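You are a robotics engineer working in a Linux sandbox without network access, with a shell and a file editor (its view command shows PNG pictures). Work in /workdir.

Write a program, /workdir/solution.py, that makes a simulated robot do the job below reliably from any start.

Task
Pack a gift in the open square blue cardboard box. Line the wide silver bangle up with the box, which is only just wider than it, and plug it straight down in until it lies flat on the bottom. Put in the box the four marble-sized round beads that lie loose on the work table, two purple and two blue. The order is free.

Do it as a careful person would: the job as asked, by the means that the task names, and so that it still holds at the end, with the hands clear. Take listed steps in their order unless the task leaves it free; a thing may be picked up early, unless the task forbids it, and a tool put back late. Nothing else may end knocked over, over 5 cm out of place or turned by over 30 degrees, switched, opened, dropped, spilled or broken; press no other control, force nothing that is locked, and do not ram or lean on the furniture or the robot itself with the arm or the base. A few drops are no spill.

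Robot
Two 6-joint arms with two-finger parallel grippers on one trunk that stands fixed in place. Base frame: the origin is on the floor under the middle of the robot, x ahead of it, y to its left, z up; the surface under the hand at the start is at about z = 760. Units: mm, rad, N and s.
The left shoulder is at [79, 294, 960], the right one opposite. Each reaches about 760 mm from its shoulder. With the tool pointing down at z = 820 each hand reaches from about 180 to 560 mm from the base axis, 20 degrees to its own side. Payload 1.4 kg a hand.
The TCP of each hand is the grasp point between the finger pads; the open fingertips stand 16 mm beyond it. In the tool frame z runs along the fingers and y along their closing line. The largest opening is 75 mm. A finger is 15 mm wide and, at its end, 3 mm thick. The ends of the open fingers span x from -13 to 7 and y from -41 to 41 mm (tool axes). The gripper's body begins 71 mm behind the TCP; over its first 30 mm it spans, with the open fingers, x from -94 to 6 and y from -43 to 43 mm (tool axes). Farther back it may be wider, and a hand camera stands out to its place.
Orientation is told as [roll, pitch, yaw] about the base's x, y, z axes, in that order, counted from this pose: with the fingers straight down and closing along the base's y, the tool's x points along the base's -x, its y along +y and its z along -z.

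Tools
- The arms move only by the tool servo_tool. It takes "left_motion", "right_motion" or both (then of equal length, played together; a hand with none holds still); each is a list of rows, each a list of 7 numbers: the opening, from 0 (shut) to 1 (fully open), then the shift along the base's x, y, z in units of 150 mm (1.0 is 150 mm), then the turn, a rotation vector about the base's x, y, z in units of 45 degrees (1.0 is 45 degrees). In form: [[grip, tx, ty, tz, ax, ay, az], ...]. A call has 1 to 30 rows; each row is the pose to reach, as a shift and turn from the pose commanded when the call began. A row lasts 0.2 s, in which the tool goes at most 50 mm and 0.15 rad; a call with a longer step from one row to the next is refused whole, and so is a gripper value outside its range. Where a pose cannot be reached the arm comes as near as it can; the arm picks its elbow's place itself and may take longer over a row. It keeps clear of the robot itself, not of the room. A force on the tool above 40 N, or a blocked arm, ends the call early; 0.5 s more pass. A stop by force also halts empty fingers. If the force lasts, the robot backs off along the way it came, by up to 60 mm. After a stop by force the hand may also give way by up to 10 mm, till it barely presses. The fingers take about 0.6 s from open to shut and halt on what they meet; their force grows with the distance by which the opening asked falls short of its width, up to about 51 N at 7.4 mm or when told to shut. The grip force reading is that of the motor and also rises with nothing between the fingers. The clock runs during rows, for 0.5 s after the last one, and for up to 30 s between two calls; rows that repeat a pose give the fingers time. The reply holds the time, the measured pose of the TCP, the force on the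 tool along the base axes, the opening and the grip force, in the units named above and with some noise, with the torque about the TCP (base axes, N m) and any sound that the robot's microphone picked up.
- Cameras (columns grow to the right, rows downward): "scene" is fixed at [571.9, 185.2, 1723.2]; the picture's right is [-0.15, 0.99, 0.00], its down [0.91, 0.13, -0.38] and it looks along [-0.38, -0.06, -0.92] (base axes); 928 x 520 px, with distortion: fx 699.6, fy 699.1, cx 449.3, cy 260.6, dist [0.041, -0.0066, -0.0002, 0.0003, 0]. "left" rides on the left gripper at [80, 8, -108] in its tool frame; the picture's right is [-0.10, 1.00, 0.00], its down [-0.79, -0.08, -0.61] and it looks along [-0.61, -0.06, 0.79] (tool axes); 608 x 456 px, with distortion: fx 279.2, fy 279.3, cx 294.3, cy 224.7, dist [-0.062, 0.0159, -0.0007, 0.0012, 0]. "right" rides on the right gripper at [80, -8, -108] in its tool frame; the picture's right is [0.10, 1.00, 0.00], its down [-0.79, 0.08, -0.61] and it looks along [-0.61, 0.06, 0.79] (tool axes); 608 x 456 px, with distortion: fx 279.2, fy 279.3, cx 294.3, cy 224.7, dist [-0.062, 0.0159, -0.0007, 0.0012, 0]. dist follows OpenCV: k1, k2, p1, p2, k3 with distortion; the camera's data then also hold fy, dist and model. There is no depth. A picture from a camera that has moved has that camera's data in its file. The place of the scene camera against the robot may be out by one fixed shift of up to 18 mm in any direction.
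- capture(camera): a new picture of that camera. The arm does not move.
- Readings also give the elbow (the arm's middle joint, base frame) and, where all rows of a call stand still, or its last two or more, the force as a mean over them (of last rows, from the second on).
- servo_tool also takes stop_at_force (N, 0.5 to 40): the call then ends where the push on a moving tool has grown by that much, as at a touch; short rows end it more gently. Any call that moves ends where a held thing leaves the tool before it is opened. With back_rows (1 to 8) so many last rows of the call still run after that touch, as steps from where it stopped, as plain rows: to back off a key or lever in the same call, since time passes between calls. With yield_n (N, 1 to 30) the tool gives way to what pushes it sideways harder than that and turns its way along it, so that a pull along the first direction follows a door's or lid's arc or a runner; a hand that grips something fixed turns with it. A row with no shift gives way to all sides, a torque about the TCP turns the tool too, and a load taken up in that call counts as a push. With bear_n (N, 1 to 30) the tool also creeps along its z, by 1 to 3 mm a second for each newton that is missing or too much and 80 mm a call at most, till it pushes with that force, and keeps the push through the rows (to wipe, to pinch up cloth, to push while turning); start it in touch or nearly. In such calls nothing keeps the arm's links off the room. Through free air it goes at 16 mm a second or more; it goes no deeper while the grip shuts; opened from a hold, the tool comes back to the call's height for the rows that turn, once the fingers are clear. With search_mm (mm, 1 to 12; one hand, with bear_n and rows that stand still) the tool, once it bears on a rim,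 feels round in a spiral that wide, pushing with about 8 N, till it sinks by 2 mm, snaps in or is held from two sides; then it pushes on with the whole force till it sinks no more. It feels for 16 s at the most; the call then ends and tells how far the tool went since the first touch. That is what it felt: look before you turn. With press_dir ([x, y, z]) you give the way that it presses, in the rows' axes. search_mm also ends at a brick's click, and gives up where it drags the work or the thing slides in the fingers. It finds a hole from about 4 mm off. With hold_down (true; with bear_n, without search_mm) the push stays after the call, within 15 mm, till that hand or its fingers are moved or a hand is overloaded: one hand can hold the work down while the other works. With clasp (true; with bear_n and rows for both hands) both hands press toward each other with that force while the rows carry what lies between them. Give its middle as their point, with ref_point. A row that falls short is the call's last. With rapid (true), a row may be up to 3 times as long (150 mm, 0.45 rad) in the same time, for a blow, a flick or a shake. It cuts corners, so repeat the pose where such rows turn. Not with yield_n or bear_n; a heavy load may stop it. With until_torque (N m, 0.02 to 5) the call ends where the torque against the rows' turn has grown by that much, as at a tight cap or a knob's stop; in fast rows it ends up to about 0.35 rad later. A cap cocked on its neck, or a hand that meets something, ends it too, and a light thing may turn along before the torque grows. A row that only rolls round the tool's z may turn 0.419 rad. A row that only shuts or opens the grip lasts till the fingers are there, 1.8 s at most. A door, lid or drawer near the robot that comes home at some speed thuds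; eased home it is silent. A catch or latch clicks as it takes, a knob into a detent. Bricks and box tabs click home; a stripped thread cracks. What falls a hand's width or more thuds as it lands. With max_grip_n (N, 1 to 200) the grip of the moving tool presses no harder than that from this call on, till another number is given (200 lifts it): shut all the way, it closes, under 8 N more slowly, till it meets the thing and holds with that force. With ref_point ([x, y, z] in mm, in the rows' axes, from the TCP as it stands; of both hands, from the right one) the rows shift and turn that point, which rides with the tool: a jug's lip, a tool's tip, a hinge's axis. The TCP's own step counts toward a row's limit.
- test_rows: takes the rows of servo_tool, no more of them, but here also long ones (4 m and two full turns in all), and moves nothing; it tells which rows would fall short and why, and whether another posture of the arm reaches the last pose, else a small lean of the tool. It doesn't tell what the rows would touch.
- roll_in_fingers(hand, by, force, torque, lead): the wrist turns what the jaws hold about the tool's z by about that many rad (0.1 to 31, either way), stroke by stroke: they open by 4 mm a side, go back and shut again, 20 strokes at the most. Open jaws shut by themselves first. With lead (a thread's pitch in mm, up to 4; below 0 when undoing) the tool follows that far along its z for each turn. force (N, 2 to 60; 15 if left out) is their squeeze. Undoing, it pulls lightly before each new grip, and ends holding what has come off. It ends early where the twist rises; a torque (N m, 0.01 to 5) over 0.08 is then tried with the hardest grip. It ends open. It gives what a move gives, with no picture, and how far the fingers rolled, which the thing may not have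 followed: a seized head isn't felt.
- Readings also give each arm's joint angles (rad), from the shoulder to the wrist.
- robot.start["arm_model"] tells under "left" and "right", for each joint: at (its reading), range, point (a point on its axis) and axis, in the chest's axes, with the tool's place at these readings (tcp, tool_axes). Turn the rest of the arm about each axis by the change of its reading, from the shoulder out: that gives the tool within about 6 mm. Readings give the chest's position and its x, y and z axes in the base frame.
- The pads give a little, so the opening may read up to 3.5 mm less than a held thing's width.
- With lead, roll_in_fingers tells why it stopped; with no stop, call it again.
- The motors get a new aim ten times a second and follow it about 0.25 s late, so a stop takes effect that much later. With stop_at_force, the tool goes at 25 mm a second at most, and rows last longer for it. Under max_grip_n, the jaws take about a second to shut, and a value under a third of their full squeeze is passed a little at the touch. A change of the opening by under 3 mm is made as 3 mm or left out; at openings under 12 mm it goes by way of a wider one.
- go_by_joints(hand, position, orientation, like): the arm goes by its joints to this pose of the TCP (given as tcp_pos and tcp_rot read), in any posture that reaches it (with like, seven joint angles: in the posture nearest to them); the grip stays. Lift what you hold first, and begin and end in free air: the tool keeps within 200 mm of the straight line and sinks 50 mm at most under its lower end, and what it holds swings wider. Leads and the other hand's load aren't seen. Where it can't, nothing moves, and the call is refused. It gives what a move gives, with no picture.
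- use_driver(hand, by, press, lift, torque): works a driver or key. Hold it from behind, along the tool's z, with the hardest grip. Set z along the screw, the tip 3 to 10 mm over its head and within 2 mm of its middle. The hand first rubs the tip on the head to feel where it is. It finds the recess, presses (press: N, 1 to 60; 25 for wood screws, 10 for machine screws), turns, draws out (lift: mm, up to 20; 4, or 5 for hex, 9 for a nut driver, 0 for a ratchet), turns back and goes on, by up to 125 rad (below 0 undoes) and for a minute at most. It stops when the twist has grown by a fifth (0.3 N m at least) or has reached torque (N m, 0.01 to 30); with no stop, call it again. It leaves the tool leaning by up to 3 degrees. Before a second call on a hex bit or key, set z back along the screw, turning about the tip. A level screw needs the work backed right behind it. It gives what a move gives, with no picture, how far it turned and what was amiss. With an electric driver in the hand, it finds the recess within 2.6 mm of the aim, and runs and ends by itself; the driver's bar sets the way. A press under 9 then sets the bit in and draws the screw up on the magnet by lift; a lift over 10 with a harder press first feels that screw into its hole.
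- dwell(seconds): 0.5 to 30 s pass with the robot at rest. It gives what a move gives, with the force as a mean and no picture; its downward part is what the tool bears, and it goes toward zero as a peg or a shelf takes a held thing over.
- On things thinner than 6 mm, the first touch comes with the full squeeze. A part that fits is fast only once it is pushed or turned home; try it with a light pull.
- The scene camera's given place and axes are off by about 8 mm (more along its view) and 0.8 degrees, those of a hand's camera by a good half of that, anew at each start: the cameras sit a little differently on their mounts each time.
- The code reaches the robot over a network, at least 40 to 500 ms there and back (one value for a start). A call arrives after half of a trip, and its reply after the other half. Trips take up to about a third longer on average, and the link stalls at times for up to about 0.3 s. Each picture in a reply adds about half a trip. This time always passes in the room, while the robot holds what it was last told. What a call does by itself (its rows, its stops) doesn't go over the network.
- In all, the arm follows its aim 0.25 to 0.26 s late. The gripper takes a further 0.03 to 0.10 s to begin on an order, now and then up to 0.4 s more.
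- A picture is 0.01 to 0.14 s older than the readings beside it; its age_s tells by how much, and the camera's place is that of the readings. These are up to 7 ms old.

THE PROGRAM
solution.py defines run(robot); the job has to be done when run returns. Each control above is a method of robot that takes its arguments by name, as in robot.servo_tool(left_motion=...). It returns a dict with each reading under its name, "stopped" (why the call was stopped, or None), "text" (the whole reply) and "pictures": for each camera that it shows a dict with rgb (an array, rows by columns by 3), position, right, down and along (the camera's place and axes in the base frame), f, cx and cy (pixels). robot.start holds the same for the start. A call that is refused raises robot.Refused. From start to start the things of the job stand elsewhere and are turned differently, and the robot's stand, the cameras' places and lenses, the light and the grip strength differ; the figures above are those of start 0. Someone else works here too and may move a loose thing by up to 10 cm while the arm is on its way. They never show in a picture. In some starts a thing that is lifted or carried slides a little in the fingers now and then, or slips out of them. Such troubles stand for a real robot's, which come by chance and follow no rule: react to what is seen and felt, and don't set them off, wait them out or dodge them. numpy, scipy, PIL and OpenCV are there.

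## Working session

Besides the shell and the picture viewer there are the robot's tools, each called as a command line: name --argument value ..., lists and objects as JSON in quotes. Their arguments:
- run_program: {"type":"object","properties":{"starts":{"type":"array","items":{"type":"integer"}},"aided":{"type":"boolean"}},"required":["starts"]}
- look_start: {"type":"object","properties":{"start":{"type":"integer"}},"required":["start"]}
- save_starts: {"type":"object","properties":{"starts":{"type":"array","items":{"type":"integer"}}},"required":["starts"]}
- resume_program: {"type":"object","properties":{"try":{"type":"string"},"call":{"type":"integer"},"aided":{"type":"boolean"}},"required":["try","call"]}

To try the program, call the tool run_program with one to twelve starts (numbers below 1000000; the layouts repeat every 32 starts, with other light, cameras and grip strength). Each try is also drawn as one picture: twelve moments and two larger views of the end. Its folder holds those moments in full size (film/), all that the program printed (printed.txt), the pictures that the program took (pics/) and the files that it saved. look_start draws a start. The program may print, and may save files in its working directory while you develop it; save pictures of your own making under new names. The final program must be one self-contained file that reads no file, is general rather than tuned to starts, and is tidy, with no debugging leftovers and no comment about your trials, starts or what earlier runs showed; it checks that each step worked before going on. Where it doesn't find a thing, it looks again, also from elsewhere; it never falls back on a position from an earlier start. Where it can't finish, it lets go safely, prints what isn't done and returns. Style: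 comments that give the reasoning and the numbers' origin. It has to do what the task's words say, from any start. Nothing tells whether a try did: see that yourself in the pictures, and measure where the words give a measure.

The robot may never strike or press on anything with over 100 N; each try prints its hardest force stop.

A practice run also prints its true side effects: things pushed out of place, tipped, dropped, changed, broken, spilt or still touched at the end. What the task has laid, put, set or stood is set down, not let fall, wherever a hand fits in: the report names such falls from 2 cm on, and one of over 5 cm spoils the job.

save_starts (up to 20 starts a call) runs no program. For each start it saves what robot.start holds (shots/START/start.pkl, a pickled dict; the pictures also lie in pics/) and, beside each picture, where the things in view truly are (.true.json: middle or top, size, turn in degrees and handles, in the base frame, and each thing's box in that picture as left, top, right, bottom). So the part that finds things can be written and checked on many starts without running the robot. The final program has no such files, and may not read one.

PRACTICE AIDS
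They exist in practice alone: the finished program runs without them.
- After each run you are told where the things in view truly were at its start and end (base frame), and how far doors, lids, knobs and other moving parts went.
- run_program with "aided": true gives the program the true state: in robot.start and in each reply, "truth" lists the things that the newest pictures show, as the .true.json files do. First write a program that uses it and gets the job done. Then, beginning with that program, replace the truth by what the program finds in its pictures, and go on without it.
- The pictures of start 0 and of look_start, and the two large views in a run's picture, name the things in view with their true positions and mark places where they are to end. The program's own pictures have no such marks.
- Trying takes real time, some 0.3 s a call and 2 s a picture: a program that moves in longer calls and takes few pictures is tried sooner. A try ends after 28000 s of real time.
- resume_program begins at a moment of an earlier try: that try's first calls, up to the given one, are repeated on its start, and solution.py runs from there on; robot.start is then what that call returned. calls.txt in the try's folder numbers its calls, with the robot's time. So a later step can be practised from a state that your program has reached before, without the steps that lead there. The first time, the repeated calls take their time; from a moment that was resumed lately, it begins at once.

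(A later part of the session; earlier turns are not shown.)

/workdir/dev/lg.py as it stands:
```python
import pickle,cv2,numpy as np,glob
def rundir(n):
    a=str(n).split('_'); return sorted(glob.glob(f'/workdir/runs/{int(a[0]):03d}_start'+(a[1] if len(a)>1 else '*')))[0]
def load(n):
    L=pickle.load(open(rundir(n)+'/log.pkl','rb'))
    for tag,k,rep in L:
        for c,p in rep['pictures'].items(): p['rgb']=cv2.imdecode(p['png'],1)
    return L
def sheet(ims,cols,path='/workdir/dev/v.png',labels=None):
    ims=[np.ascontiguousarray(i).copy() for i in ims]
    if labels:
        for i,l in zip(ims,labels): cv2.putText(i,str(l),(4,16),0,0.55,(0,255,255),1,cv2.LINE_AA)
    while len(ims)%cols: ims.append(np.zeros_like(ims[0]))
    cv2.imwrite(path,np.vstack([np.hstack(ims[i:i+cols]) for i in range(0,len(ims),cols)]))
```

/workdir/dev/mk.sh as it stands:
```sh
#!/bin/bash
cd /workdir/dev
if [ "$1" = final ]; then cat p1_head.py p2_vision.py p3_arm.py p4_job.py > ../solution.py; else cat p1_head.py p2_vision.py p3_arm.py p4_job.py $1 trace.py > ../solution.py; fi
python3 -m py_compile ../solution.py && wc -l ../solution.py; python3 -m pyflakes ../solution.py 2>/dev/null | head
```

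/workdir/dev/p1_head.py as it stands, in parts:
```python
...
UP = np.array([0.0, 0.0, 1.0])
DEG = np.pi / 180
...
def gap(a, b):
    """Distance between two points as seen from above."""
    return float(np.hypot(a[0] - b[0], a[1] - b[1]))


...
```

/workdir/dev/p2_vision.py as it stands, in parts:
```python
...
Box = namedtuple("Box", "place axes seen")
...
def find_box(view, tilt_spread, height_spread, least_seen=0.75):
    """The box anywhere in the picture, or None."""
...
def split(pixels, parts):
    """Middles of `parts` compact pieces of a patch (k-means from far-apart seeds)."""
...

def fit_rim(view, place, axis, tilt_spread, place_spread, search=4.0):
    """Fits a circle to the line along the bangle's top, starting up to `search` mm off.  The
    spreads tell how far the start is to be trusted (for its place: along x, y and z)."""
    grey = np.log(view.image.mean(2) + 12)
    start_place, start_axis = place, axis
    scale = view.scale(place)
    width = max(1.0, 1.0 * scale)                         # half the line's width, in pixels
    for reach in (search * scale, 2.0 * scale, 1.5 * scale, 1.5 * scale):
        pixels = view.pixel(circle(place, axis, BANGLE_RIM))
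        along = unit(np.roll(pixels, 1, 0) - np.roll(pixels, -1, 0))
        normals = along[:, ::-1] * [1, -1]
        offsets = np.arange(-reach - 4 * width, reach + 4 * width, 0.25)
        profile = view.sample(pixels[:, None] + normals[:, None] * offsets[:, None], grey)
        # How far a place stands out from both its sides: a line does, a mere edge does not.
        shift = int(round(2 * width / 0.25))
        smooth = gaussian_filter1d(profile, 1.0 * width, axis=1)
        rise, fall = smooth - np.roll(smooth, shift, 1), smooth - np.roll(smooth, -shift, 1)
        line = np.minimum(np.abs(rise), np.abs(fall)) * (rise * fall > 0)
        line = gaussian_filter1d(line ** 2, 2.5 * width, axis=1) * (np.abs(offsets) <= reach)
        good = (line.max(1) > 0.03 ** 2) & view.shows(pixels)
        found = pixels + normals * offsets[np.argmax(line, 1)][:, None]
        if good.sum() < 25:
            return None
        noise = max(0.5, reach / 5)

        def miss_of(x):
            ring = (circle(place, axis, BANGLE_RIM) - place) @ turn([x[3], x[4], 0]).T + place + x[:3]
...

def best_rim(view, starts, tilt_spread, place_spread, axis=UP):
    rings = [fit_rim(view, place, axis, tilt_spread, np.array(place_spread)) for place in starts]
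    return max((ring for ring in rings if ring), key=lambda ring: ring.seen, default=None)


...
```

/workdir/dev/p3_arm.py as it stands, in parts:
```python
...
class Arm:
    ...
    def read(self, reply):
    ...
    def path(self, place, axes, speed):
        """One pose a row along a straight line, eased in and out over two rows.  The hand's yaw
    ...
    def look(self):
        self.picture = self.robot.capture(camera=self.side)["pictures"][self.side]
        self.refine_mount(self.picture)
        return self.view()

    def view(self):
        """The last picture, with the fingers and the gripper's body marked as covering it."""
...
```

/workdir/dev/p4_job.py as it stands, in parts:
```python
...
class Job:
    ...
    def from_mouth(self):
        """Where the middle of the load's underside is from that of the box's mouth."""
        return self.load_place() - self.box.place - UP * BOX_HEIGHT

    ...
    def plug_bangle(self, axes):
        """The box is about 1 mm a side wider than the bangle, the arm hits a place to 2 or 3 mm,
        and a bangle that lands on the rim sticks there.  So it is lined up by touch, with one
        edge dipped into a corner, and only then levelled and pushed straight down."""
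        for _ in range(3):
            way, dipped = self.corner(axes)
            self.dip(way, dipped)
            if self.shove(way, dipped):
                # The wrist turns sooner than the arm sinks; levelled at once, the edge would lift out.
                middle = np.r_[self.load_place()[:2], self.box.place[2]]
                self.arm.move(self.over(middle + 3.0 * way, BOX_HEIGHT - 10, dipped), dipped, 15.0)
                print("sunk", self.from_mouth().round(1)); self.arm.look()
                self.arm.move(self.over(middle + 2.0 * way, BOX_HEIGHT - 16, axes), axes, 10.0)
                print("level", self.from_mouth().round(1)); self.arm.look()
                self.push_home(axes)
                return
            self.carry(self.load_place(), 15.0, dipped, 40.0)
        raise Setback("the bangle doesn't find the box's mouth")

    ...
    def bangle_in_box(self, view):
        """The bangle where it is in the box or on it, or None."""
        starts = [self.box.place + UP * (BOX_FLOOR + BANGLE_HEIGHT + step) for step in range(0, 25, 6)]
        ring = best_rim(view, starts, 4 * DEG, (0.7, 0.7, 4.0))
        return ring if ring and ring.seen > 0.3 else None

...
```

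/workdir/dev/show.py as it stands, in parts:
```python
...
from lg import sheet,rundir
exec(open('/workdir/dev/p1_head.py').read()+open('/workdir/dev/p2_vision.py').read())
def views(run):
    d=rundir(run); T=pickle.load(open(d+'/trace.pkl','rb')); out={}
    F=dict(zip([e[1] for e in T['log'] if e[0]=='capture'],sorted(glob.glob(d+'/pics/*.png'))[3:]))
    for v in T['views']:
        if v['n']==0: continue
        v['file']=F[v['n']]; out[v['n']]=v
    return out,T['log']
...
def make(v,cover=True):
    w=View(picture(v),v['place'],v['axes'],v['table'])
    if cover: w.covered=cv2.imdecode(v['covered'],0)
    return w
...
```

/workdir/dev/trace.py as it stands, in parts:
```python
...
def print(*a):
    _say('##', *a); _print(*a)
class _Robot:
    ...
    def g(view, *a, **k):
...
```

View /workdir/dev/v.png

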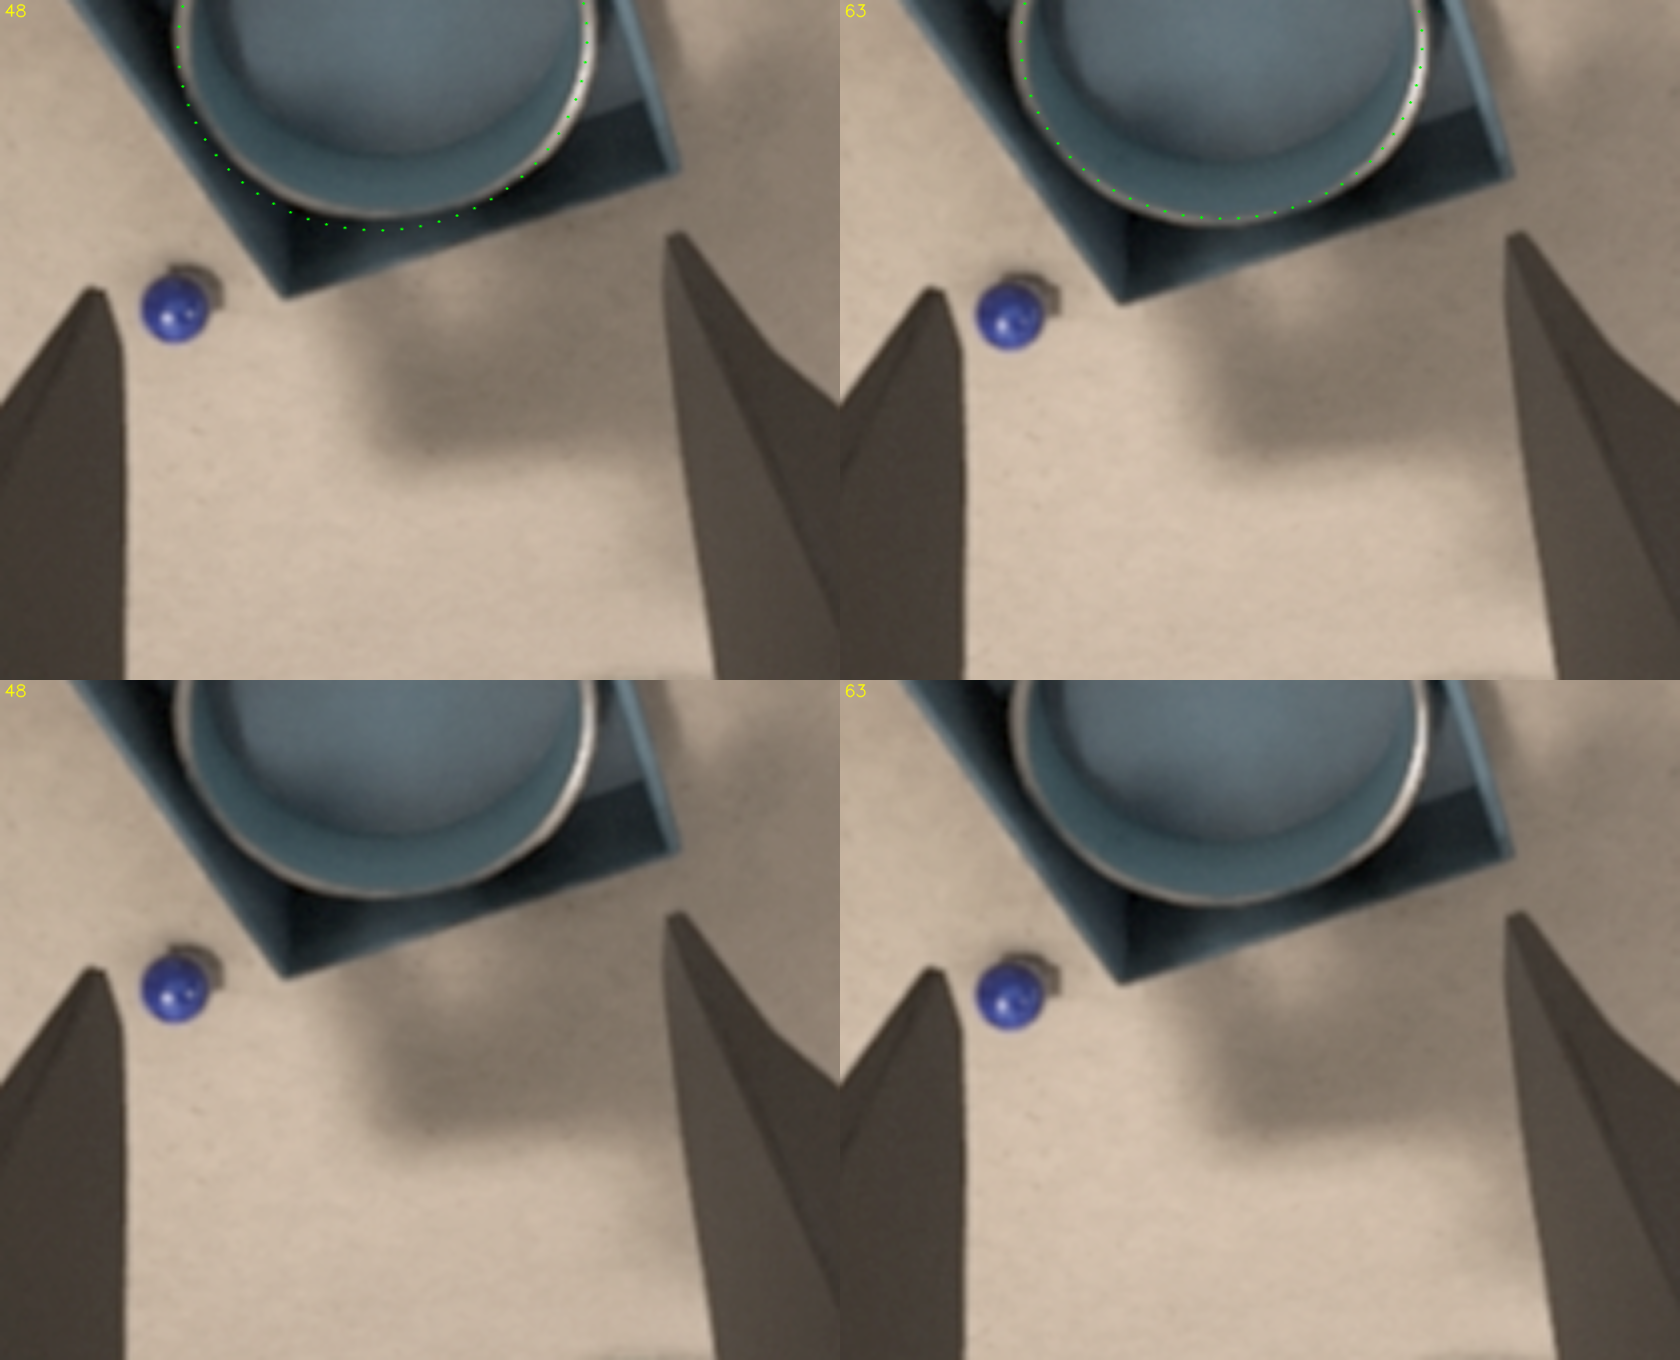

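```bash
cd /workdir/dev && python3 - <<'E'
s=open('p2_vision.py').read()
s=s.replace('''def fit_rim(view, place, axis, tilt_spread, place_spread, search=4.0):
    """Fits a circle to the line along the bangle's top, starting up to `search` mm off.  The
    spreads tell how far the start is to be trusted (for its place: along x, y and z)."""
    grey = np.log(view.image.mean(2) + 12)
''','''def fit_rim(view, place, axis, tilt_spread, place_spread, on_blue):
    """Fits a circle to the line along the bangle's top, starting up to 4 mm off.  The spreads
    tell how far the start is to be trusted (for its place: along x, y and z).  Against the blue
    box that line is always the lighter, above all in red, and the dark lines are gaps."""
    grey = np.log((view.image[..., 0] if on_blue else view.image.mean(2)) + 12)
''')
s=s.replace("for reach in (search * scale,","for reach in (4.0 * scale,")
s=s.replace('''        line = np.minimum(np.abs(rise), np.abs(fall)) * (rise * fall > 0)
''','''        line = np.maximum(np.minimum(rise, fall), 0.0 if on_blue else np.maximum(-np.maximum(rise, fall), 0.0))
''')
s=s.replace('''def best_rim(view, starts, tilt_spread, place_spread, axis=UP):
    rings = [fit_rim(view, place, axis, tilt_spread, np.array(place_spread)) for place in starts]''','''def best_rim(view, starts, tilt_spread, place_spread, on_blue=False):
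    rings = [fit_rim(view, place, UP, tilt_spread, np.array(place_spread), on_blue) for place in starts]''')
open('p2_vision.py','w').write(s)
E
cat > t_seat.py <<'E'
import glob,sys
from show import *
import os
np.set_printoptions(precision=1,suppress=True)
for d in sorted(glob.glob('../runs/01[6-9]_*')+glob.glob('../runs/02*')):
    name=os.path.basename(d); run='%d_%s'%(int(name[:3]),name.split('start')[1])
    V,log=views(run); T={e[1]:e[3].get('truth') for e in log[1:] if e[0]=='capture'}
    for n,v in V.items():
        ks=[k for k,x in v['found']]
        if v['info'] and v['info']['width']>70 and 'Box' in ks and T[n]:
            b=[t for t in T[n] if 'bangle' in t['name']]; g=[t for t in T[n] if 'gift' in t['name']]
            if not b or not g or gap(b[0]['centre'],g[0]['centre'])>30: continue
            w=make(v); box=Box(*[x for k,x in v['found'] if k=='Box'][-1])
            starts=[box.place+box.axes[:,2]*(22+s) for s in range(0,25,6)]
            out=[]
            for ob in (False,True):
                r=best_rim(w,starts,4*DEG,(.7,.7,4.),ob)
                out.append('None' if r is None else 'h %.1f lean %.1f seen %.2f'%((r.place-box.place)@box.axes[:,2]-22,np.arccos(r.axis@box.axes[:,2])/DEG,r.seen))
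            print(run,n,'true',b[0]['centre'][2],b[0].get('tilt'),' | '.join(out))
E
python3 t_seat.py
```

```text
(no output)
```

```bash
cd /workdir/dev && python3 - <<'E'
from show import *
V,log=views('19_12'); T={e[1]:e[3].get('truth') for e in log[1:] if e[0]=='capture'}
v=V[48]; print(v['info'].keys(), v['info'].get('width'), [k for k,x in v['found']], T[48][:2])
E
ls ../runs | tail -3; python3 -c "
import glob;print(glob.glob('../runs/01[6-9]_*')[:3])"
```

```text
dict_keys(['side', 'place', 'axes', 'width', 'mount', 'lean', 'joints']) 74.5 ['Ring'] [{'name': 'silver bangle', 'centre': [348.0, -74.0, 773.0], 'size': [71.0, 71.0, 18.0], 'yaw': 86.0, 'tilt': 0, 'foot_top_z': [764.0, 782.0]}, {'name': 'gift box', 'centre': [348.0, -74.0, 773.0], 'size': [80.0, 80.0, 26.0], 'yaw': -128.0, 'tilt': 0, 'foot_top_z': [760.0, 786.0]}]
019_start14
019_start15
019_start9
['../runs/018_start7', '../runs/018_start2', '../runs/016_start2']
```

```bash
cd /workdir/dev && python3 - <<'E'
s=open('t_seat.py').read()
s=s.replace(" and 'Box' in ks and T[n]"," and T.get(n)")
s=s.replace("w=make(v); box=Box(*[x for k,x in v['found'] if k=='Box'][-1])","w=make(v); box=find_box(w,2*DEG,10.,.5)\n            if box is None or gap(box.place,w.place)>170: continue")
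open('t_seat.py','w').write(s)
E
python3 t_seat.py
```

```text
16_0 45 true 773.0 0 h 0.1 lean 1.3 seen 0.73 | h 0.3 lean 0.2 seen 0.90
16_0 113 true 773.0 0 h 1.7 lean 3.4 seen 0.76 | h 1.5 lean 3.2 seen 0.91
16_0 115 true 773.0 0 h 0.8 lean 0.7 seen 0.83 | h 0.6 lean 1.0 seen 0.95
16_0 143 true 773.0 0 h 0.8 lean 0.3 seen 0.80 | h 0.5 lean 0.8 seen 0.97
16_2 46 true 773.0 0 h -0.3 lean 0.3 seen 0.77 | h -0.2 lean 0.3 seen 0.93
16_2 50 true 773.0 0 h -0.4 lean 1.9 seen 0.68 | h -0.1 lean 0.4 seen 0.85
16_2 52 true 773.0 0 h -0.6 lean 1.3 seen 0.69 | h -0.1 lean 0.6 seen 0.87
16_2 56 true 773.0 0 h -0.7 lean 1.0 seen 0.75 | h -0.7 lean 1.1 seen 0.88
16_2 60 true 773.0 0 h -0.5 lean 1.6 seen 0.70 | h -0.2 lean 0.6 seen 0.87
16_2 64 true 773.0 0 h -1.0 lean 1.3 seen 0.75 | h -0.7 lean 1.1 seen 0.90
16_2 68 true 773.0 0 h -0.5 lean 1.7 seen 0.67 | h -0.4 lean 0.6 seen 0.85
16_2 72 true 773.0 0 h -0.9 lean 1.3 seen 0.75 | h -0.7 lean 1.2 seen 0.89
16_2 76 true 773.0 0 h -0.5 lean 1.2 seen 0.70 | h -0.4 lean 0.6 seen 0.86
16_2 80 true 773.0 0 h -1.0 lean 1.2 seen 0.75 | h -0.8 lean 1.2 seen 0.89
16_2 84 true 773.0 0 h -0.6 lean 1.8 seen 0.70 | h -0.2 lean 0.7 seen 0.87
16_2 88 true 773.0 0 h -0.7 lean 1.1 seen 0.75 | h -0.9 lean 1.3 seen 0.89
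16_2 92 true 773.0 0 h -0.7 lean 1.8 seen 0.68 | h -0.3 lean 0.6 seen 0.86
16_2 96 true 773.0 0 h -0.9 lean 1.1 seen 0.77 | h -0.8 lean 1.1 seen 0.91
16_2 100 true 773.0 0 h -0.6 lean 1.6 seen 0.69 | h -0.4 lean 0.7 seen 0.87
16_2 104 true 773.0 0 h -0.8 lean 1.0 seen 0.75 | h -0.8 lean 1.1 seen 0.90
16_2 108 true 773.0 0 h -0.6 lean 1.5 seen 0.71 | h -0.2 lean 0.7 seen 0.86
16_2 112 true 773.0 0 h -0.7 lean 1.0 seen 0.74 | h -0.8 lean 1.0 seen 0.90
16_2 116 true 773.0 0 h -0.7 lean 1.5 seen 0.72 | h -0.4 lean 0.7 seen 0.87
16_2 120 true 773.0 0 h -0.7 lean 1.0 seen 0.73 | h -0.8 lean 1.1 seen 0.88
16_2 124 true 773.0 0 h -0.7 lean 1.3 seen 0.72 | h -0.3 lean 0.6 seen 0.86
16_2 128 true 773.0 0 h -0.7 lean 1.0 seen 0.75 | h -0.8 lean 1.2 seen 0.91
16_2 132 true 773.0 0 h -0.6 lean 2.1 seen 0.67 | h -0.2 lean 0.7 seen 0.86
16_2 136 true 773.0 0 h -0.7 lean 1.0 seen 0.73 | h -0.9 lean 1.3 seen 0.88
16_2 140 true 773.0 0 h -0.5 lean 1.5 seen 0.68 | h -0.5 lean 0.7 seen 0.86
16_2 144 true 773.0 0 h -0.9 lean 1.3 seen 0.77 | h -0.7 lean 1.2 seen 0.90
16_2 148 true 773.0 0 h -0.7 lean 2.0 seen 0.69 | h -0.6 lean 0.9 seen 0.87
16_2 152 true 773.0 0 h -0.9 lean 1.1 seen 0.74 | h -0.7 lean 1.2 seen 0.88
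16_2 156 true 773.0 0 h -0.5 lean 1.6 seen 0.68 | h -0.3 lean 0.7 seen 0.87
16_2 160 true 773.0 0 h -1.0 lean 1.2 seen 0.74 | h -0.6 lean 0.9 seen 0.89
16_2 164 true 773.0 0 h -0.5 lean 1.7 seen 0.68 | h -0.5 lean 0.7 seen 0.83
16_2 168 true 773.0 0 h -0.7 lean 1.0 seen 0.72 | h -0.9 lean 1.3 seen 0.88
17_2 51 true 784.0 20 h 14.8 lean 11.2 seen 0.33 | h 15.3 lean 9.4 seen 0.26
17_2 61 true 786.0 23 h 10.1 lean 3.4 seen 0.13 | h 9.7 lean 3.7 seen 0.09
17_2 63 true 786.0 23 h 9.7 lean 1.1 seen 0.13 | h 7.4 lean 3.9 seen 0.10
17_2 112 true 786.0 23 h 17.3 lean 1.2 seen 0.09 | h 12.4 lean 4.9 seen 0.04
17_2 141 true 785.0 21 h 7.0 lean 14.7 seen 0.22 | h 4.2 lean 7.7 seen 0.14
17_2 206 true 784.0 19 h 12.7 lean 15.6 seen 0.40 | h 7.2 lean 12.1 seen 0.17
17_3 175 true 773.0 0 h -0.7 lean 1.8 seen 0.80 | h -0.5 lean 1.8 seen 0.95
17_3 268 true 773.0 0 h -0.2 lean 1.7 seen 0.86 | h -0.1 lean 1.5 seen 0.97
17_4 44 true 773.0 0 h -0.0 lean 0.4 seen 0.70 | h -0.3 lean 0.5 seen 0.89
17_4 69 true 773.0 0 h -0.4 lean 2.1 seen 0.71 | h -0.2 lean 1.2 seen 0.84
17_4 72 true 773.0 0 h -0.5 lean 2.0 seen 0.70 | h -0.1 lean 0.8 seen 0.84
17_4 139 true 773.0 0 h 0.0 lean 1.6 seen 0.77 | h -0.0 lean 0.8 seen 0.90
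17_5 43 true 773.0 0 h 0.3 lean 0.2 seen 0.64 | h 0.2 lean 0.6 seen 0.88
17_5 47 true 773.0 0 h 0.3 lean 0.7 seen 0.68 | h 0.1 lean 0.6 seen 0.88
17_5 49 true 773.0 0 h 0.3 lean 0.7 seen 0.69 | h 0.3 lean 0.3 seen 0.89
17_5 119 true 773.0 0 h 0.4 lean 0.5 seen 0.73 | h 0.3 lean 0.4 seen 0.91
17_5 146 true 773.0 0 h 0.4 lean 0.3 seen 0.84 | h 0.4 lean 0.2 seen 0.97
18_2 49 true 773.0 0 h -0.7 lean 0.8 seen 0.77 | h -0.5 lean 0.6 seen 0.92
18_6 52 true 773.0 0 h -0.8 lean 1.4 seen 0.68 | h -0.8 lean 1.4 seen 0.89
18_7 45 true 773.0 0 h -0.3 lean 0.7 seen 0.69 | h -0.2 lean 0.1 seen 0.87
18_8 49 true 773.0 0 h -0.6 lean 1.5 seen 0.74 | h -0.3 lean 0.6 seen 0.93
19_10 48 true 773.0 0 h -0.7 lean 1.3 seen 0.79 | h -0.7 lean 1.3 seen 0.95
19_11 49 true 773.0 0 h 1.1 lean 5.5 seen 0.54 | h -0.7 lean 1.3 seen 0.87
19_11 63 true 773.0 0 h -0.6 lean 1.7 seen 0.69 | h -0.5 lean 1.1 seen 0.87
19_12 48 true 773.0 0 h 3.2 lean 5.7 seen 0.62 | h 0.6 lean 0.6 seen 0.87
19_12 63 true 773.0 0 h 0.2 lean 0.1 seen 0.67 | h 0.6 lean 0.4 seen 0.87
19_13 48 true 773.0 0 h -0.8 lean 2.0 seen 0.76 | h -0.5 lean 1.5 seen 0.94
19_14 47 true 773.0 0 h -0.4 lean 0.6 seen 0.73 | h -0.5 lean 0.7 seen 0.92
19_15 52 true 773.0 0 h -1.4 lean 1.4 seen 0.69 | h -1.1 lean 1.2 seen 0.86
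19_9 78 true 773.0 0 h -0.4 lean 1.5 seen 0.74 | h -0.1 lean 0.7 seen 0.86
```

```bash
cd /workdir/dev && python3 - <<'E'
s=open('p4_job.py').read()
s=s.replace("ring = best_rim(view, starts, 4 * DEG, (0.7, 0.7, 4.0))","ring = best_rim(view, starts, 4 * DEG, (0.7, 0.7, 4.0), on_blue=True)")
s=s.replace('''print("sunk", self.from_mouth().round(1)); self.arm.look()''','''print("sunk", self.from_mouth().round(1))''')
s=s.replace('''print("level", self.from_mouth().round(1)); self.arm.look()''','''print("level", self.from_mouth().round(1))''')
open('p4_job.py','w').write(s)
E
./mk.sh
```

```text
1510 ../solution.py
```

run_program --starts '[38,39,40,41,42,43]' --aided true

```text
start 38: the program ran to its end; ended at 459 s after 243 calls; force stops 0; side effects: none; picture: runs/020_start38/film.png
truly, at the start (base frame, mm): silver bangle middle [572.0, 180.0, 769.0], turned 54.0 degrees; gift box middle [489.0, 11.0, 773.0], turned -121.0 degrees; large amethyst bead middle [529.0, -111.0, 768.0], turned -75.0 degrees; large amethyst bead middle [464.0, 362.0, 768.0], turned -29.0 degrees; large lapis bead middle [562.0, -248.0, 768.0], turned -148.0 degrees; large lapis bead middle [399.0, -128.0, 768.0], turned 121.0 degrees; round pendant blank middle [666.0, -82.0, 761.0], turned -90.0 degrees
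truly, at the end (base frame, mm): silver bangle middle [496.0, 7.0, 773.0], turned 32.0 degrees; gift box middle [496.0, 7.0, 773.0], turned -120.0 degrees; large amethyst bead middle [509.0, 11.0, 772.0], turned -63.0 degrees; large amethyst bead middle [504.0, -14.0, 772.0], turned -4.0 degrees; large lapis bead middle [484.0, 0.0, 772.0], turned -119.0 degrees; large lapis bead middle [489.0, 28.0, 772.0], turned 123.0 degrees
truly, parts that move: chain-nose pliers handle turns from 17 (shut) to 0 (open) degrees: -0 at the start, -0 to -0 on the way, -0 at the end; flat-nose pliers handle turns from 17 (shut) to 0 (open) degrees: -0 at the start, -0 to -0 on the way, -0 at the end; round-nose pliers handle turns from 17 (shut) to 0 (open) degrees: -0 at the start, -0 to -0 on the way, -0 at the end; kitchen scale tare button slides from 0 (shut) to 2 (open) mm: -0 at the start, -0 to -0 on the way, -0 at the end
shove moved 5.1 along 1.6 across 0.1 height -0.5
sunk [-0.9 -0.7 -3.5]
level [ 2.6 -3.6  0.1]
seat 10.7 lean 18.0 seen 0.78
seat 10.7 lean 17.6 seen 0.78
seat 10.7 lean 17.3 seen 0.77
seat 10.6 lean 17.4 seen 0.77
seat 10.6 lean 17.9 seen 0.77
seat 10.6 lean 17.9 seen 0.77
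seat 10.5 lean 16.9 seen 0.78
seat -0.2 lean 1.3 seen 0.93
bead set at [ 12.7  -8.  -19.8] for [12. -8.  0.]
bead set at [ -3.6  12.9 -18.7] for [-4. 12.  0.]
bead set at [-11.3  -9.3 -20.6] for [-12.  -8.   0.]
bead set at [ 11.9   3.8 -20. ] for [4. 0. 0.]
seen 4 packed 4

start 39: the program ran to its end; ended at 193 s after 163 calls; force stops 0; side effects: none; picture: runs/020_start39/film.png
truly, at the start (base frame, mm): silver bangle middle [425.0, 197.0, 769.0], turned -160.0 degrees; gift box middle [360.0, -37.0, 773.0], turned -1.0 degrees; large amethyst bead middle [357.0, -112.0, 768.0], turned -134.0 degrees; large amethyst bead middle [455.0, 306.0, 768.0], turned -79.0 degrees; large lapis bead middle [328.0, -175.0, 768.0], turned -144.0 degrees; large lapis bead middle [364.0, -180.0, 768.0], turned 100.0 degrees; round pendant blank middle [566.0, -82.0, 761.0], turned -90.0 degrees; round-nose pliers handle middle [589.0, -265.0, 764.0], turned to -0.0 degrees (shut 17.0, open 0.0); round-nose pliers middle [613.0, -292.0, 764.0], turned 28.0 degrees; peacock pendant middle [588.0, -2.0, 766.0], turned -90.0 degrees; stone bead link middle [609.0, -18.0, 764.0], turned -90.0 degrees; steel bench block middle [590.0, 520.0, 769.0], turned -84.0 degrees; copper disc middle [565.0, 585.0, 761.0], turned -90.0 degrees; wire-wrapped silk bead middle [626.0, -43.0, 765.0], turned -91.0 degrees; stone bead link middle [639.0, -68.0, 764.0], turned 174.0 degrees; stone bead link middle [609.0, 13.0, 764.0], turned 90.0 degrees
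truly, at the end (base frame, mm): silver bangle middle [375.0, -19.0, 773.0], turned 159.0 degrees; gift box middle [375.0, -19.0, 773.0], turned -10.0 degrees; large amethyst bead middle [390.0, -36.0, 772.0], turned -22.0 degrees; large amethyst bead middle [368.0, 2.0, 772.0], turned 88.0 degrees; large lapis bead middle [390.0, -9.0, 772.0], turned -78.0 degrees; large lapis bead middle [376.0, -18.0, 772.0], turned 128.0 degrees; leather polishing block middle [570.0, -530.0, 772.0], turned -20.0 degrees; copper disc middle [565.0, 585.0, 761.0], turned -90.0 degrees; steel bench block middle [590.0, 520.0, 769.0], turned -84.0 degrees; howlite bead middle [560.0, -355.0, 764.0], turned 4.0 degrees; copper disc middle [605.0, 600.0, 761.0], turned -90.0 degrees; copper disc middle [632.0, 573.0, 761.0], turned -90.0 degrees; flat-nose pliers middle [607.0, 323.0, 764.0], turned -18.0 degrees; flat-nose pliers handle middle [610.0, 358.0, 764.0], turned to -0.0 degrees (shut 17.0, open 0.0)
truly, parts that move: round-nose pliers handle turns from 17 (shut) to 0 (open) degrees: -0 at the start, -0 to -0 on the way, -0 at the end; flat-nose pliers handle turns from 17 (shut) to 0 (open) degrees: -0 at the start, -0 to -0 on the way, -0 at the end; chain-nose pliers handle turns from 17 (shut) to 0 (open) degrees: -0 at the start, -0 to -0 on the way, -0 at the end
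shove moved 3.9 along 3.3 across 0.0 height 1.5
sunk [ 1.7  3.3 -3. ]
level [ 0.1  1.2 -9.3]
seat -0.0 lean 0.2 seen 0.83
bead set at [ -9.4  11.4 -20.7] for [-10.  12.   0.]
bead set at [  8.6  -7.5 -20.7] for [10. -8.  0.]
bead set at [-10.9 -10.5 -21. ] for [-10. -10.   0.]
bead set at [ 8.5  9.8 -7.3] for [2. 6. 0.]
bead set at [  6.1   8.3 -20.6] for [6. 8. 0.]
seen 4 packed 4

start 40: the program ran to its end; ended at 286 s after 209 calls; force stops 0; side effects: none; picture: runs/020_start40/film.png
truly, at the start (base frame, mm): silver bangle middle [294.0, 197.0, 769.0], turned -124.0 degrees; gift box middle [453.0, 53.0, 773.0], turned 113.0 degrees; large amethyst bead middle [305.0, -223.0, 768.0], turned 53.0 degrees; large amethyst bead middle [284.0, 292.0, 768.0], turned -114.0 degrees; large lapis bead middle [456.0, -183.0, 768.0], turned -1.0 degrees; large lapis bead middle [285.0, -118.0, 768.0], turned -112.0 degrees; round pendant blank middle [566.0, -32.0, 761.0], turned -90.0 degrees; chain-nose pliers middle [580.0, 147.0, 764.0], turned -90.0 degrees; peacock pendant middle [588.0, 47.0, 766.0], turned -90.0 degrees; round-nose pliers handle middle [589.0, -215.0, 764.0], turned to -0.0 degrees (shut 17.0, open 0.0); chain-nose pliers handle middle [616.0, 155.0, 764.0], turned to -0.0 degrees (shut 17.0, open 0.0); stone bead link middle [609.0, 63.0, 764.0], turned 90.0 degrees; stone bead link middle [609.0, 32.0, 764.0], turned -90.0 degrees; wire-wrapped silk bead middle [626.0, 6.0, 765.0], turned -91.0 degrees; howlite bead middle [560.0, -305.0, 764.0], turned 4.0 degrees; round-nose pliers middle [613.0, -242.0, 764.0], turned 28.0 degrees
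truly, at the end (base frame, mm): silver bangle middle [455.0, 63.0, 773.0], turned -133.0 degrees; gift box middle [455.0, 63.0, 773.0], turned 115.0 degrees; large amethyst bead middle [471.0, 81.0, 772.0], turned 73.0 degrees; large amethyst bead middle [471.0, 46.0, 772.0], turned -142.0 degrees; large lapis bead middle [454.0, 75.0, 772.0], turned 26.0 degrees; large lapis bead middle [437.0, 64.0, 772.0], turned -73.0 degrees; leather polishing block middle [570.0, -480.0, 772.0], turned -20.0 degrees; turquoise bead middle [575.0, 455.0, 764.0], turned -43.0 degrees; copper disc middle [565.0, 635.0, 761.0], turned -90.0 degrees; flat-nose pliers middle [607.0, 373.0, 764.0], turned -18.0 degrees; flat-nose pliers handle middle [610.0, 408.0, 764.0], turned to -0.0 degrees (shut 17.0, open 0.0); howlite bead middle [560.0, -305.0, 764.0], turned 4.0 degrees; measuring jug middle [620.0, -680.0, 832.0], turned 155.0 degrees
truly, parts that move: round-nose pliers handle turns from 17 (shut) to 0 (open) degrees: -0 at the start, -0 to -0 on the way, -0 at the end; chain-nose pliers handle turns from 17 (shut) to 0 (open) degrees: -0 at the start, -0 to -0 on the way, -0 at the end; flat-nose pliers handle turns from 17 (shut) to 0 (open) degrees: -0 at the start, -0 to -0 on the way, -0 at the end; kitchen scale tare button slides from 0 (shut) to 2 (open) mm: -0 at the start, -0 to -0 on the way, -0 at the end
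shove moved 4.6 along 0.2 across 1.9 height -0.2
sunk [-2.2 -0.2 -3.9]
level [-2.3  0.2 -9.5]
seat -0.7 lean 1.1 seen 0.92
bead set at [ 13.   -8.6 -20.7] for [12. -8.  0.]
bead set at [-14.1   8.8 -21.2] for [-14.  10.   0.]
bead set at [  8.   15.2 -18.7] for [ 8. 12.  0.]
bead set at [ 1.8 17.4 -9.2] for [-6. 10.  0.]
bead set at [ -2.1  11.1 -19.2] for [-4. 12.  0.]
seen 3 packed 4
a bead can't be found

start 41: the program ran to its end; ended at 276 s after 212 calls; force stops 0; side effects: none; picture: runs/020_start41/film.png
truly, at the start (base frame, mm): silver bangle middle [544.0, 134.0, 769.0], turned 156.0 degrees; gift box middle [512.0, -90.0, 773.0], turned 17.0 degrees; large amethyst bead middle [360.0, -222.0, 768.0], turned 139.0 degrees; large amethyst bead middle [414.0, 418.0, 768.0], turned -131.0 degrees; large lapis bead middle [500.0, -366.0, 768.0], turned 116.0 degrees; large lapis bead middle [371.0, -1.0, 768.0], turned -74.0 degrees; turquoise bead middle [625.0, 405.0, 764.0], turned -43.0 degrees; copper disc middle [615.0, 585.0, 761.0], turned -90.0 degrees; steel bench block middle [640.0, 520.0, 769.0], turned -84.0 degrees
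truly, at the end (base frame, mm): silver bangle middle [499.0, -83.0, 773.0], turned 101.0 degrees; gift box middle [499.0, -83.0, 773.0], turned 15.0 degrees; large amethyst bead middle [484.0, -89.0, 772.0], turned 151.0 degrees; large amethyst bead middle [505.0, -93.0, 772.0], turned 143.0 degrees; large lapis bead middle [515.0, -70.0, 772.0], turned 138.0 degrees; large lapis bead middle [491.0, -71.0, 772.0], turned 180.0 degrees; leather polishing block middle [620.0, -530.0, 772.0], turned -20.0 degrees; howlite bead middle [610.0, -355.0, 764.0], turned 4.0 degrees; turquoise bead middle [625.0, 405.0, 764.0], turned -43.0 degrees
truly, parts that move: chain-nose pliers handle turns from 17 (shut) to 0 (open) degrees: -0 at the start, -0 to -0 on the way, -0 at the end; round-nose pliers handle turns from 17 (shut) to 0 (open) degrees: -0 at the start, -0 to -0 on the way, -0 at the end; kitchen scale tare button slides from 0 (shut) to 2 (open) mm: -0 at the start, -0 to -0 on the way, -0 at the end; flat-nose pliers handle turns from 17 (shut) to 0 (open) degrees: -0 at the start, -0 to -0 on the way, -0 at the end; caliper slide slides from 0 (shut) to 100 (open) mm: 22 at the start, 22 to 22 on the way, 22 at the end
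shove moved 9.1 along -0.7 across 2.8 height -3.2
shove moved 8.7 along -0.6 across 2.6 height -3.3
sunk [-0.  -1.8 -5.5]
level [-0.2 -0.7 -9.8]
seat -0.1 lean 0.9 seen 0.92
bead set at [-12.8  -6.4 -21.7] for [-12.  -6.   0.]
bead set at [ 12.3   7.9 -20.1] for [12.  8.  0.]
bead set at [ -2.1   3.  -20.1] for [-2.  4.  0.]
bead set at [  6.4 -10.9 -18.9] for [  4. -12.   0.]
seen 4 packed 4

start 42: the program ran to its end; ended at 389 s after 292 calls; force stops 0; side effects: none; picture: runs/020_start42/film.png
truly, at the start (base frame, mm): silver bangle middle [485.0, 145.0, 769.0], turned -47.0 degrees; gift box middle [500.0, 28.0, 773.0], turned 152.0 degrees; large amethyst bead middle [433.0, -110.0, 768.0], turned -116.0 degrees; large amethyst bead middle [492.0, 352.0, 768.0], turned -118.0 degrees; large lapis bead middle [350.0, -167.0, 768.0], turned -164.0 degrees; large lapis bead middle [315.0, -61.0, 768.0], turned 92.0 degrees; round pendant blank middle [616.0, -82.0, 761.0], turned -90.0 degrees; peacock pendant middle [638.0, -3.0, 766.0], turned -90.0 degrees; stone bead link middle [659.0, -18.0, 764.0], turned -90.0 degrees; stone bead link middle [659.0, 13.0, 764.0], turned 90.0 degrees; round-nose pliers handle middle [639.0, -265.0, 764.0], turned to -0.0 degrees (shut 17.0, open 0.0); wire-wrapped silk bead middle [676.0, -44.0, 765.0], turned -91.0 degrees; stone bead link middle [689.0, -68.0, 764.0], turned 174.0 degrees; turquoise bead middle [625.0, 405.0, 764.0], turned -43.0 degrees; chain-nose pliers middle [630.0, 97.0, 764.0], turned -90.0 degrees; copper disc middle [615.0, 585.0, 761.0], turned -90.0 degrees
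truly, at the end (base frame, mm): silver bangle middle [501.0, 26.0, 773.0], turned -59.0 degrees; gift box middle [501.0, 26.0, 773.0], turned 150.0 degrees; large amethyst bead middle [518.0, 40.0, 772.0], turned -102.0 degrees; large amethyst bead middle [501.0, 39.0, 772.0], turned -94.0 degrees; large lapis bead middle [490.0, 18.0, 772.0], turned -153.0 degrees; large lapis bead middle [517.0, 12.0, 772.0], turned -27.0 degrees; leather polishing block middle [620.0, -530.0, 772.0], turned -20.0 degrees; copper disc middle [615.0, 585.0, 761.0], turned -90.0 degrees; turquoise bead middle [625.0, 405.0, 764.0], turned -43.0 degrees; steel bench block middle [640.0, 520.0, 769.0], turned -84.0 degrees; howlite bead middle [610.0, -355.0, 764.0], turned 4.0 degrees
truly, parts that move: round-nose pliers handle turns from 17 (shut) to 0 (open) degrees: -0 at the start, -0 to -0 on the way, -0 at the end; chain-nose pliers handle turns from 17 (shut) to 0 (open) degrees: -0 at the start, -0 to -0 on the way, -0 at the end; flat-nose pliers handle turns from 17 (shut) to 0 (open) degrees: -0 at the start, -0 to -0 on the way, -0 at the end; caliper slide slides from 0 (shut) to 100 (open) mm: 22 at the start, 22 to 22 on the way, 22 at the end; kitchen scale tare button slides from 0 (shut) to 2 (open) mm: -0 at the start, -0 to -0 on the way, -0 at the end
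shove moved 5.2 along 2.8 across -1.4 height -3.2
sunk [-1.  -0.6 -4.7]
level [ 0.7 -2.4 -3.7]
seat 10.7 lean 17.6 seen 0.79
seat 10.7 lean 17.7 seen 0.79
seat 10.8 lean 17.2 seen 0.80
seat 10.8 lean 17.4 seen 0.79
seat 10.4 lean 17.2 seen 0.80
seat 9.9 lean 18.2 seen 0.80
seat -0.7 lean 1.3 seen 0.94
bead set at [ 11.8  -9.3 -20. ] for [12. -8.  0.]
bead set at [-10.1   9.1 -21.7] for [-12.   8.   0.]
bead set at [  7.   13.1 -19.4] for [ 6. 12.  0.]
bead set at [13.7  4.1 -7.5] for [-4. -6.  0.]
bead set at [-1.  -0.1 -9.9] for [-10.  -8.   0.]
bead set at [-12.1  -8.3 -19.6] for [-10.  -8.   0.]
seen 3 packed 4
a bead can't be found

start 43: the program ran to its end; ended at 308 s after 186 calls; force stops 1, the hardest at 40 N; side effects: none; picture: runs/020_start43/film.png
truly, at the start (base frame, mm): silver bangle middle [455.0, 249.0, 769.0], turned 160.0 degrees; gift box middle [333.0, -83.0, 773.0], turned 129.0 degrees; large amethyst bead middle [291.0, -167.0, 768.0], turned -47.0 degrees; large amethyst bead middle [261.0, 299.0, 768.0], turned -91.0 degrees; large lapis bead middle [347.0, -251.0, 768.0], turned -138.0 degrees; large lapis bead middle [440.0, -124.0, 768.0], turned 76.0 degrees; round pendant blank middle [566.0, -32.0, 761.0], turned -90.0 degrees; round-nose pliers handle middle [589.0, -215.0, 764.0], turned to -0.0 degrees (shut 17.0, open 0.0); howlite bead middle [560.0, -305.0, 764.0], turned 4.0 degrees; round-nose pliers middle [613.0, -242.0, 764.0], turned 28.0 degrees; peacock pendant middle [588.0, 47.0, 766.0], turned -90.0 degrees; chain-nose pliers middle [580.0, 147.0, 764.0], turned -90.0 degrees; stone bead link middle [609.0, 63.0, 764.0], turned 90.0 degrees; stone bead link middle [609.0, 32.0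, 764.0], turned -90.0 degrees; chain-nose pliers handle middle [616.0, 155.0, 764.0], turned to -0.0 degrees (shut 17.0, open 0.0); wire-wrapped silk bead middle [626.0, 6.0, 765.0], turned -91.0 degrees
truly, at the end (base frame, mm): silver bangle middle [323.0, -87.0, 773.0], turned 107.0 degrees; gift box middle [323.0, -87.0, 773.0], turned 124.0 degrees; large amethyst bead middle [342.0, -73.0, 772.0], turned -29.0 degrees; large amethyst bead middle [315.0, -79.0, 772.0], turned -144.0 degrees; large lapis bead middle [310.0, -99.0, 772.0], turned -101.0 degrees; large lapis bead middle [327.0, -90.0, 772.0], turned 90.0 degrees; leather polishing block middle [570.0, -480.0, 772.0], turned -20.0 degrees; howlite bead middle [560.0, -305.0, 764.0], turned 4.0 degrees; measuring jug middle [620.0, -680.0, 832.0], turned 155.0 degrees; finger ring middle [630.0, -590.0, 762.0], turned -90.0 degrees
truly, parts that move: round-nose pliers handle turns from 17 (shut) to 0 (open) degrees: -0 at the start, -0 to -0 on the way, -0 at the end; chain-nose pliers handle turns from 17 (shut) to 0 (open) degrees: -0 at the start, -0 to -0 on the way, -0 at the end; flat-nose pliers handle turns from 17 (shut) to 0 (open) degrees: -0 at the start, -0 to -0 on the way, -0 at the end; kitchen scale tare button slides from 0 (shut) to 2 (open) mm: -0 at the start, -0 to -0 on the way, -0 at the end
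shove moved 9.3 along -0.9 across -2.8 height -1.9
shove moved 9.2 along -1.5 across -3.2 height -0.4
sunk [ 0.5  2.5 -6.1]
level [ 1.   0.6 -7.8]
seat 0.0 lean 0.8 seen 0.85
the fingers missed the bead
bead set at [ 11.9   6.6 -21.6] for [12.  6.  0.]
bead set at [-11.4  -6.1 -21.4] for [-10.  -8.   0.]
bead set at [17.4 -1.7 -6.9] for [10. -4.  0.]
bead set at [  2.8  -4.3 -20.6] for [ 4. -4.  0.]
bead set at [ -6.3  11.5 -21. ] for [-6. 12.  0.]
seen 4 packed 4
```

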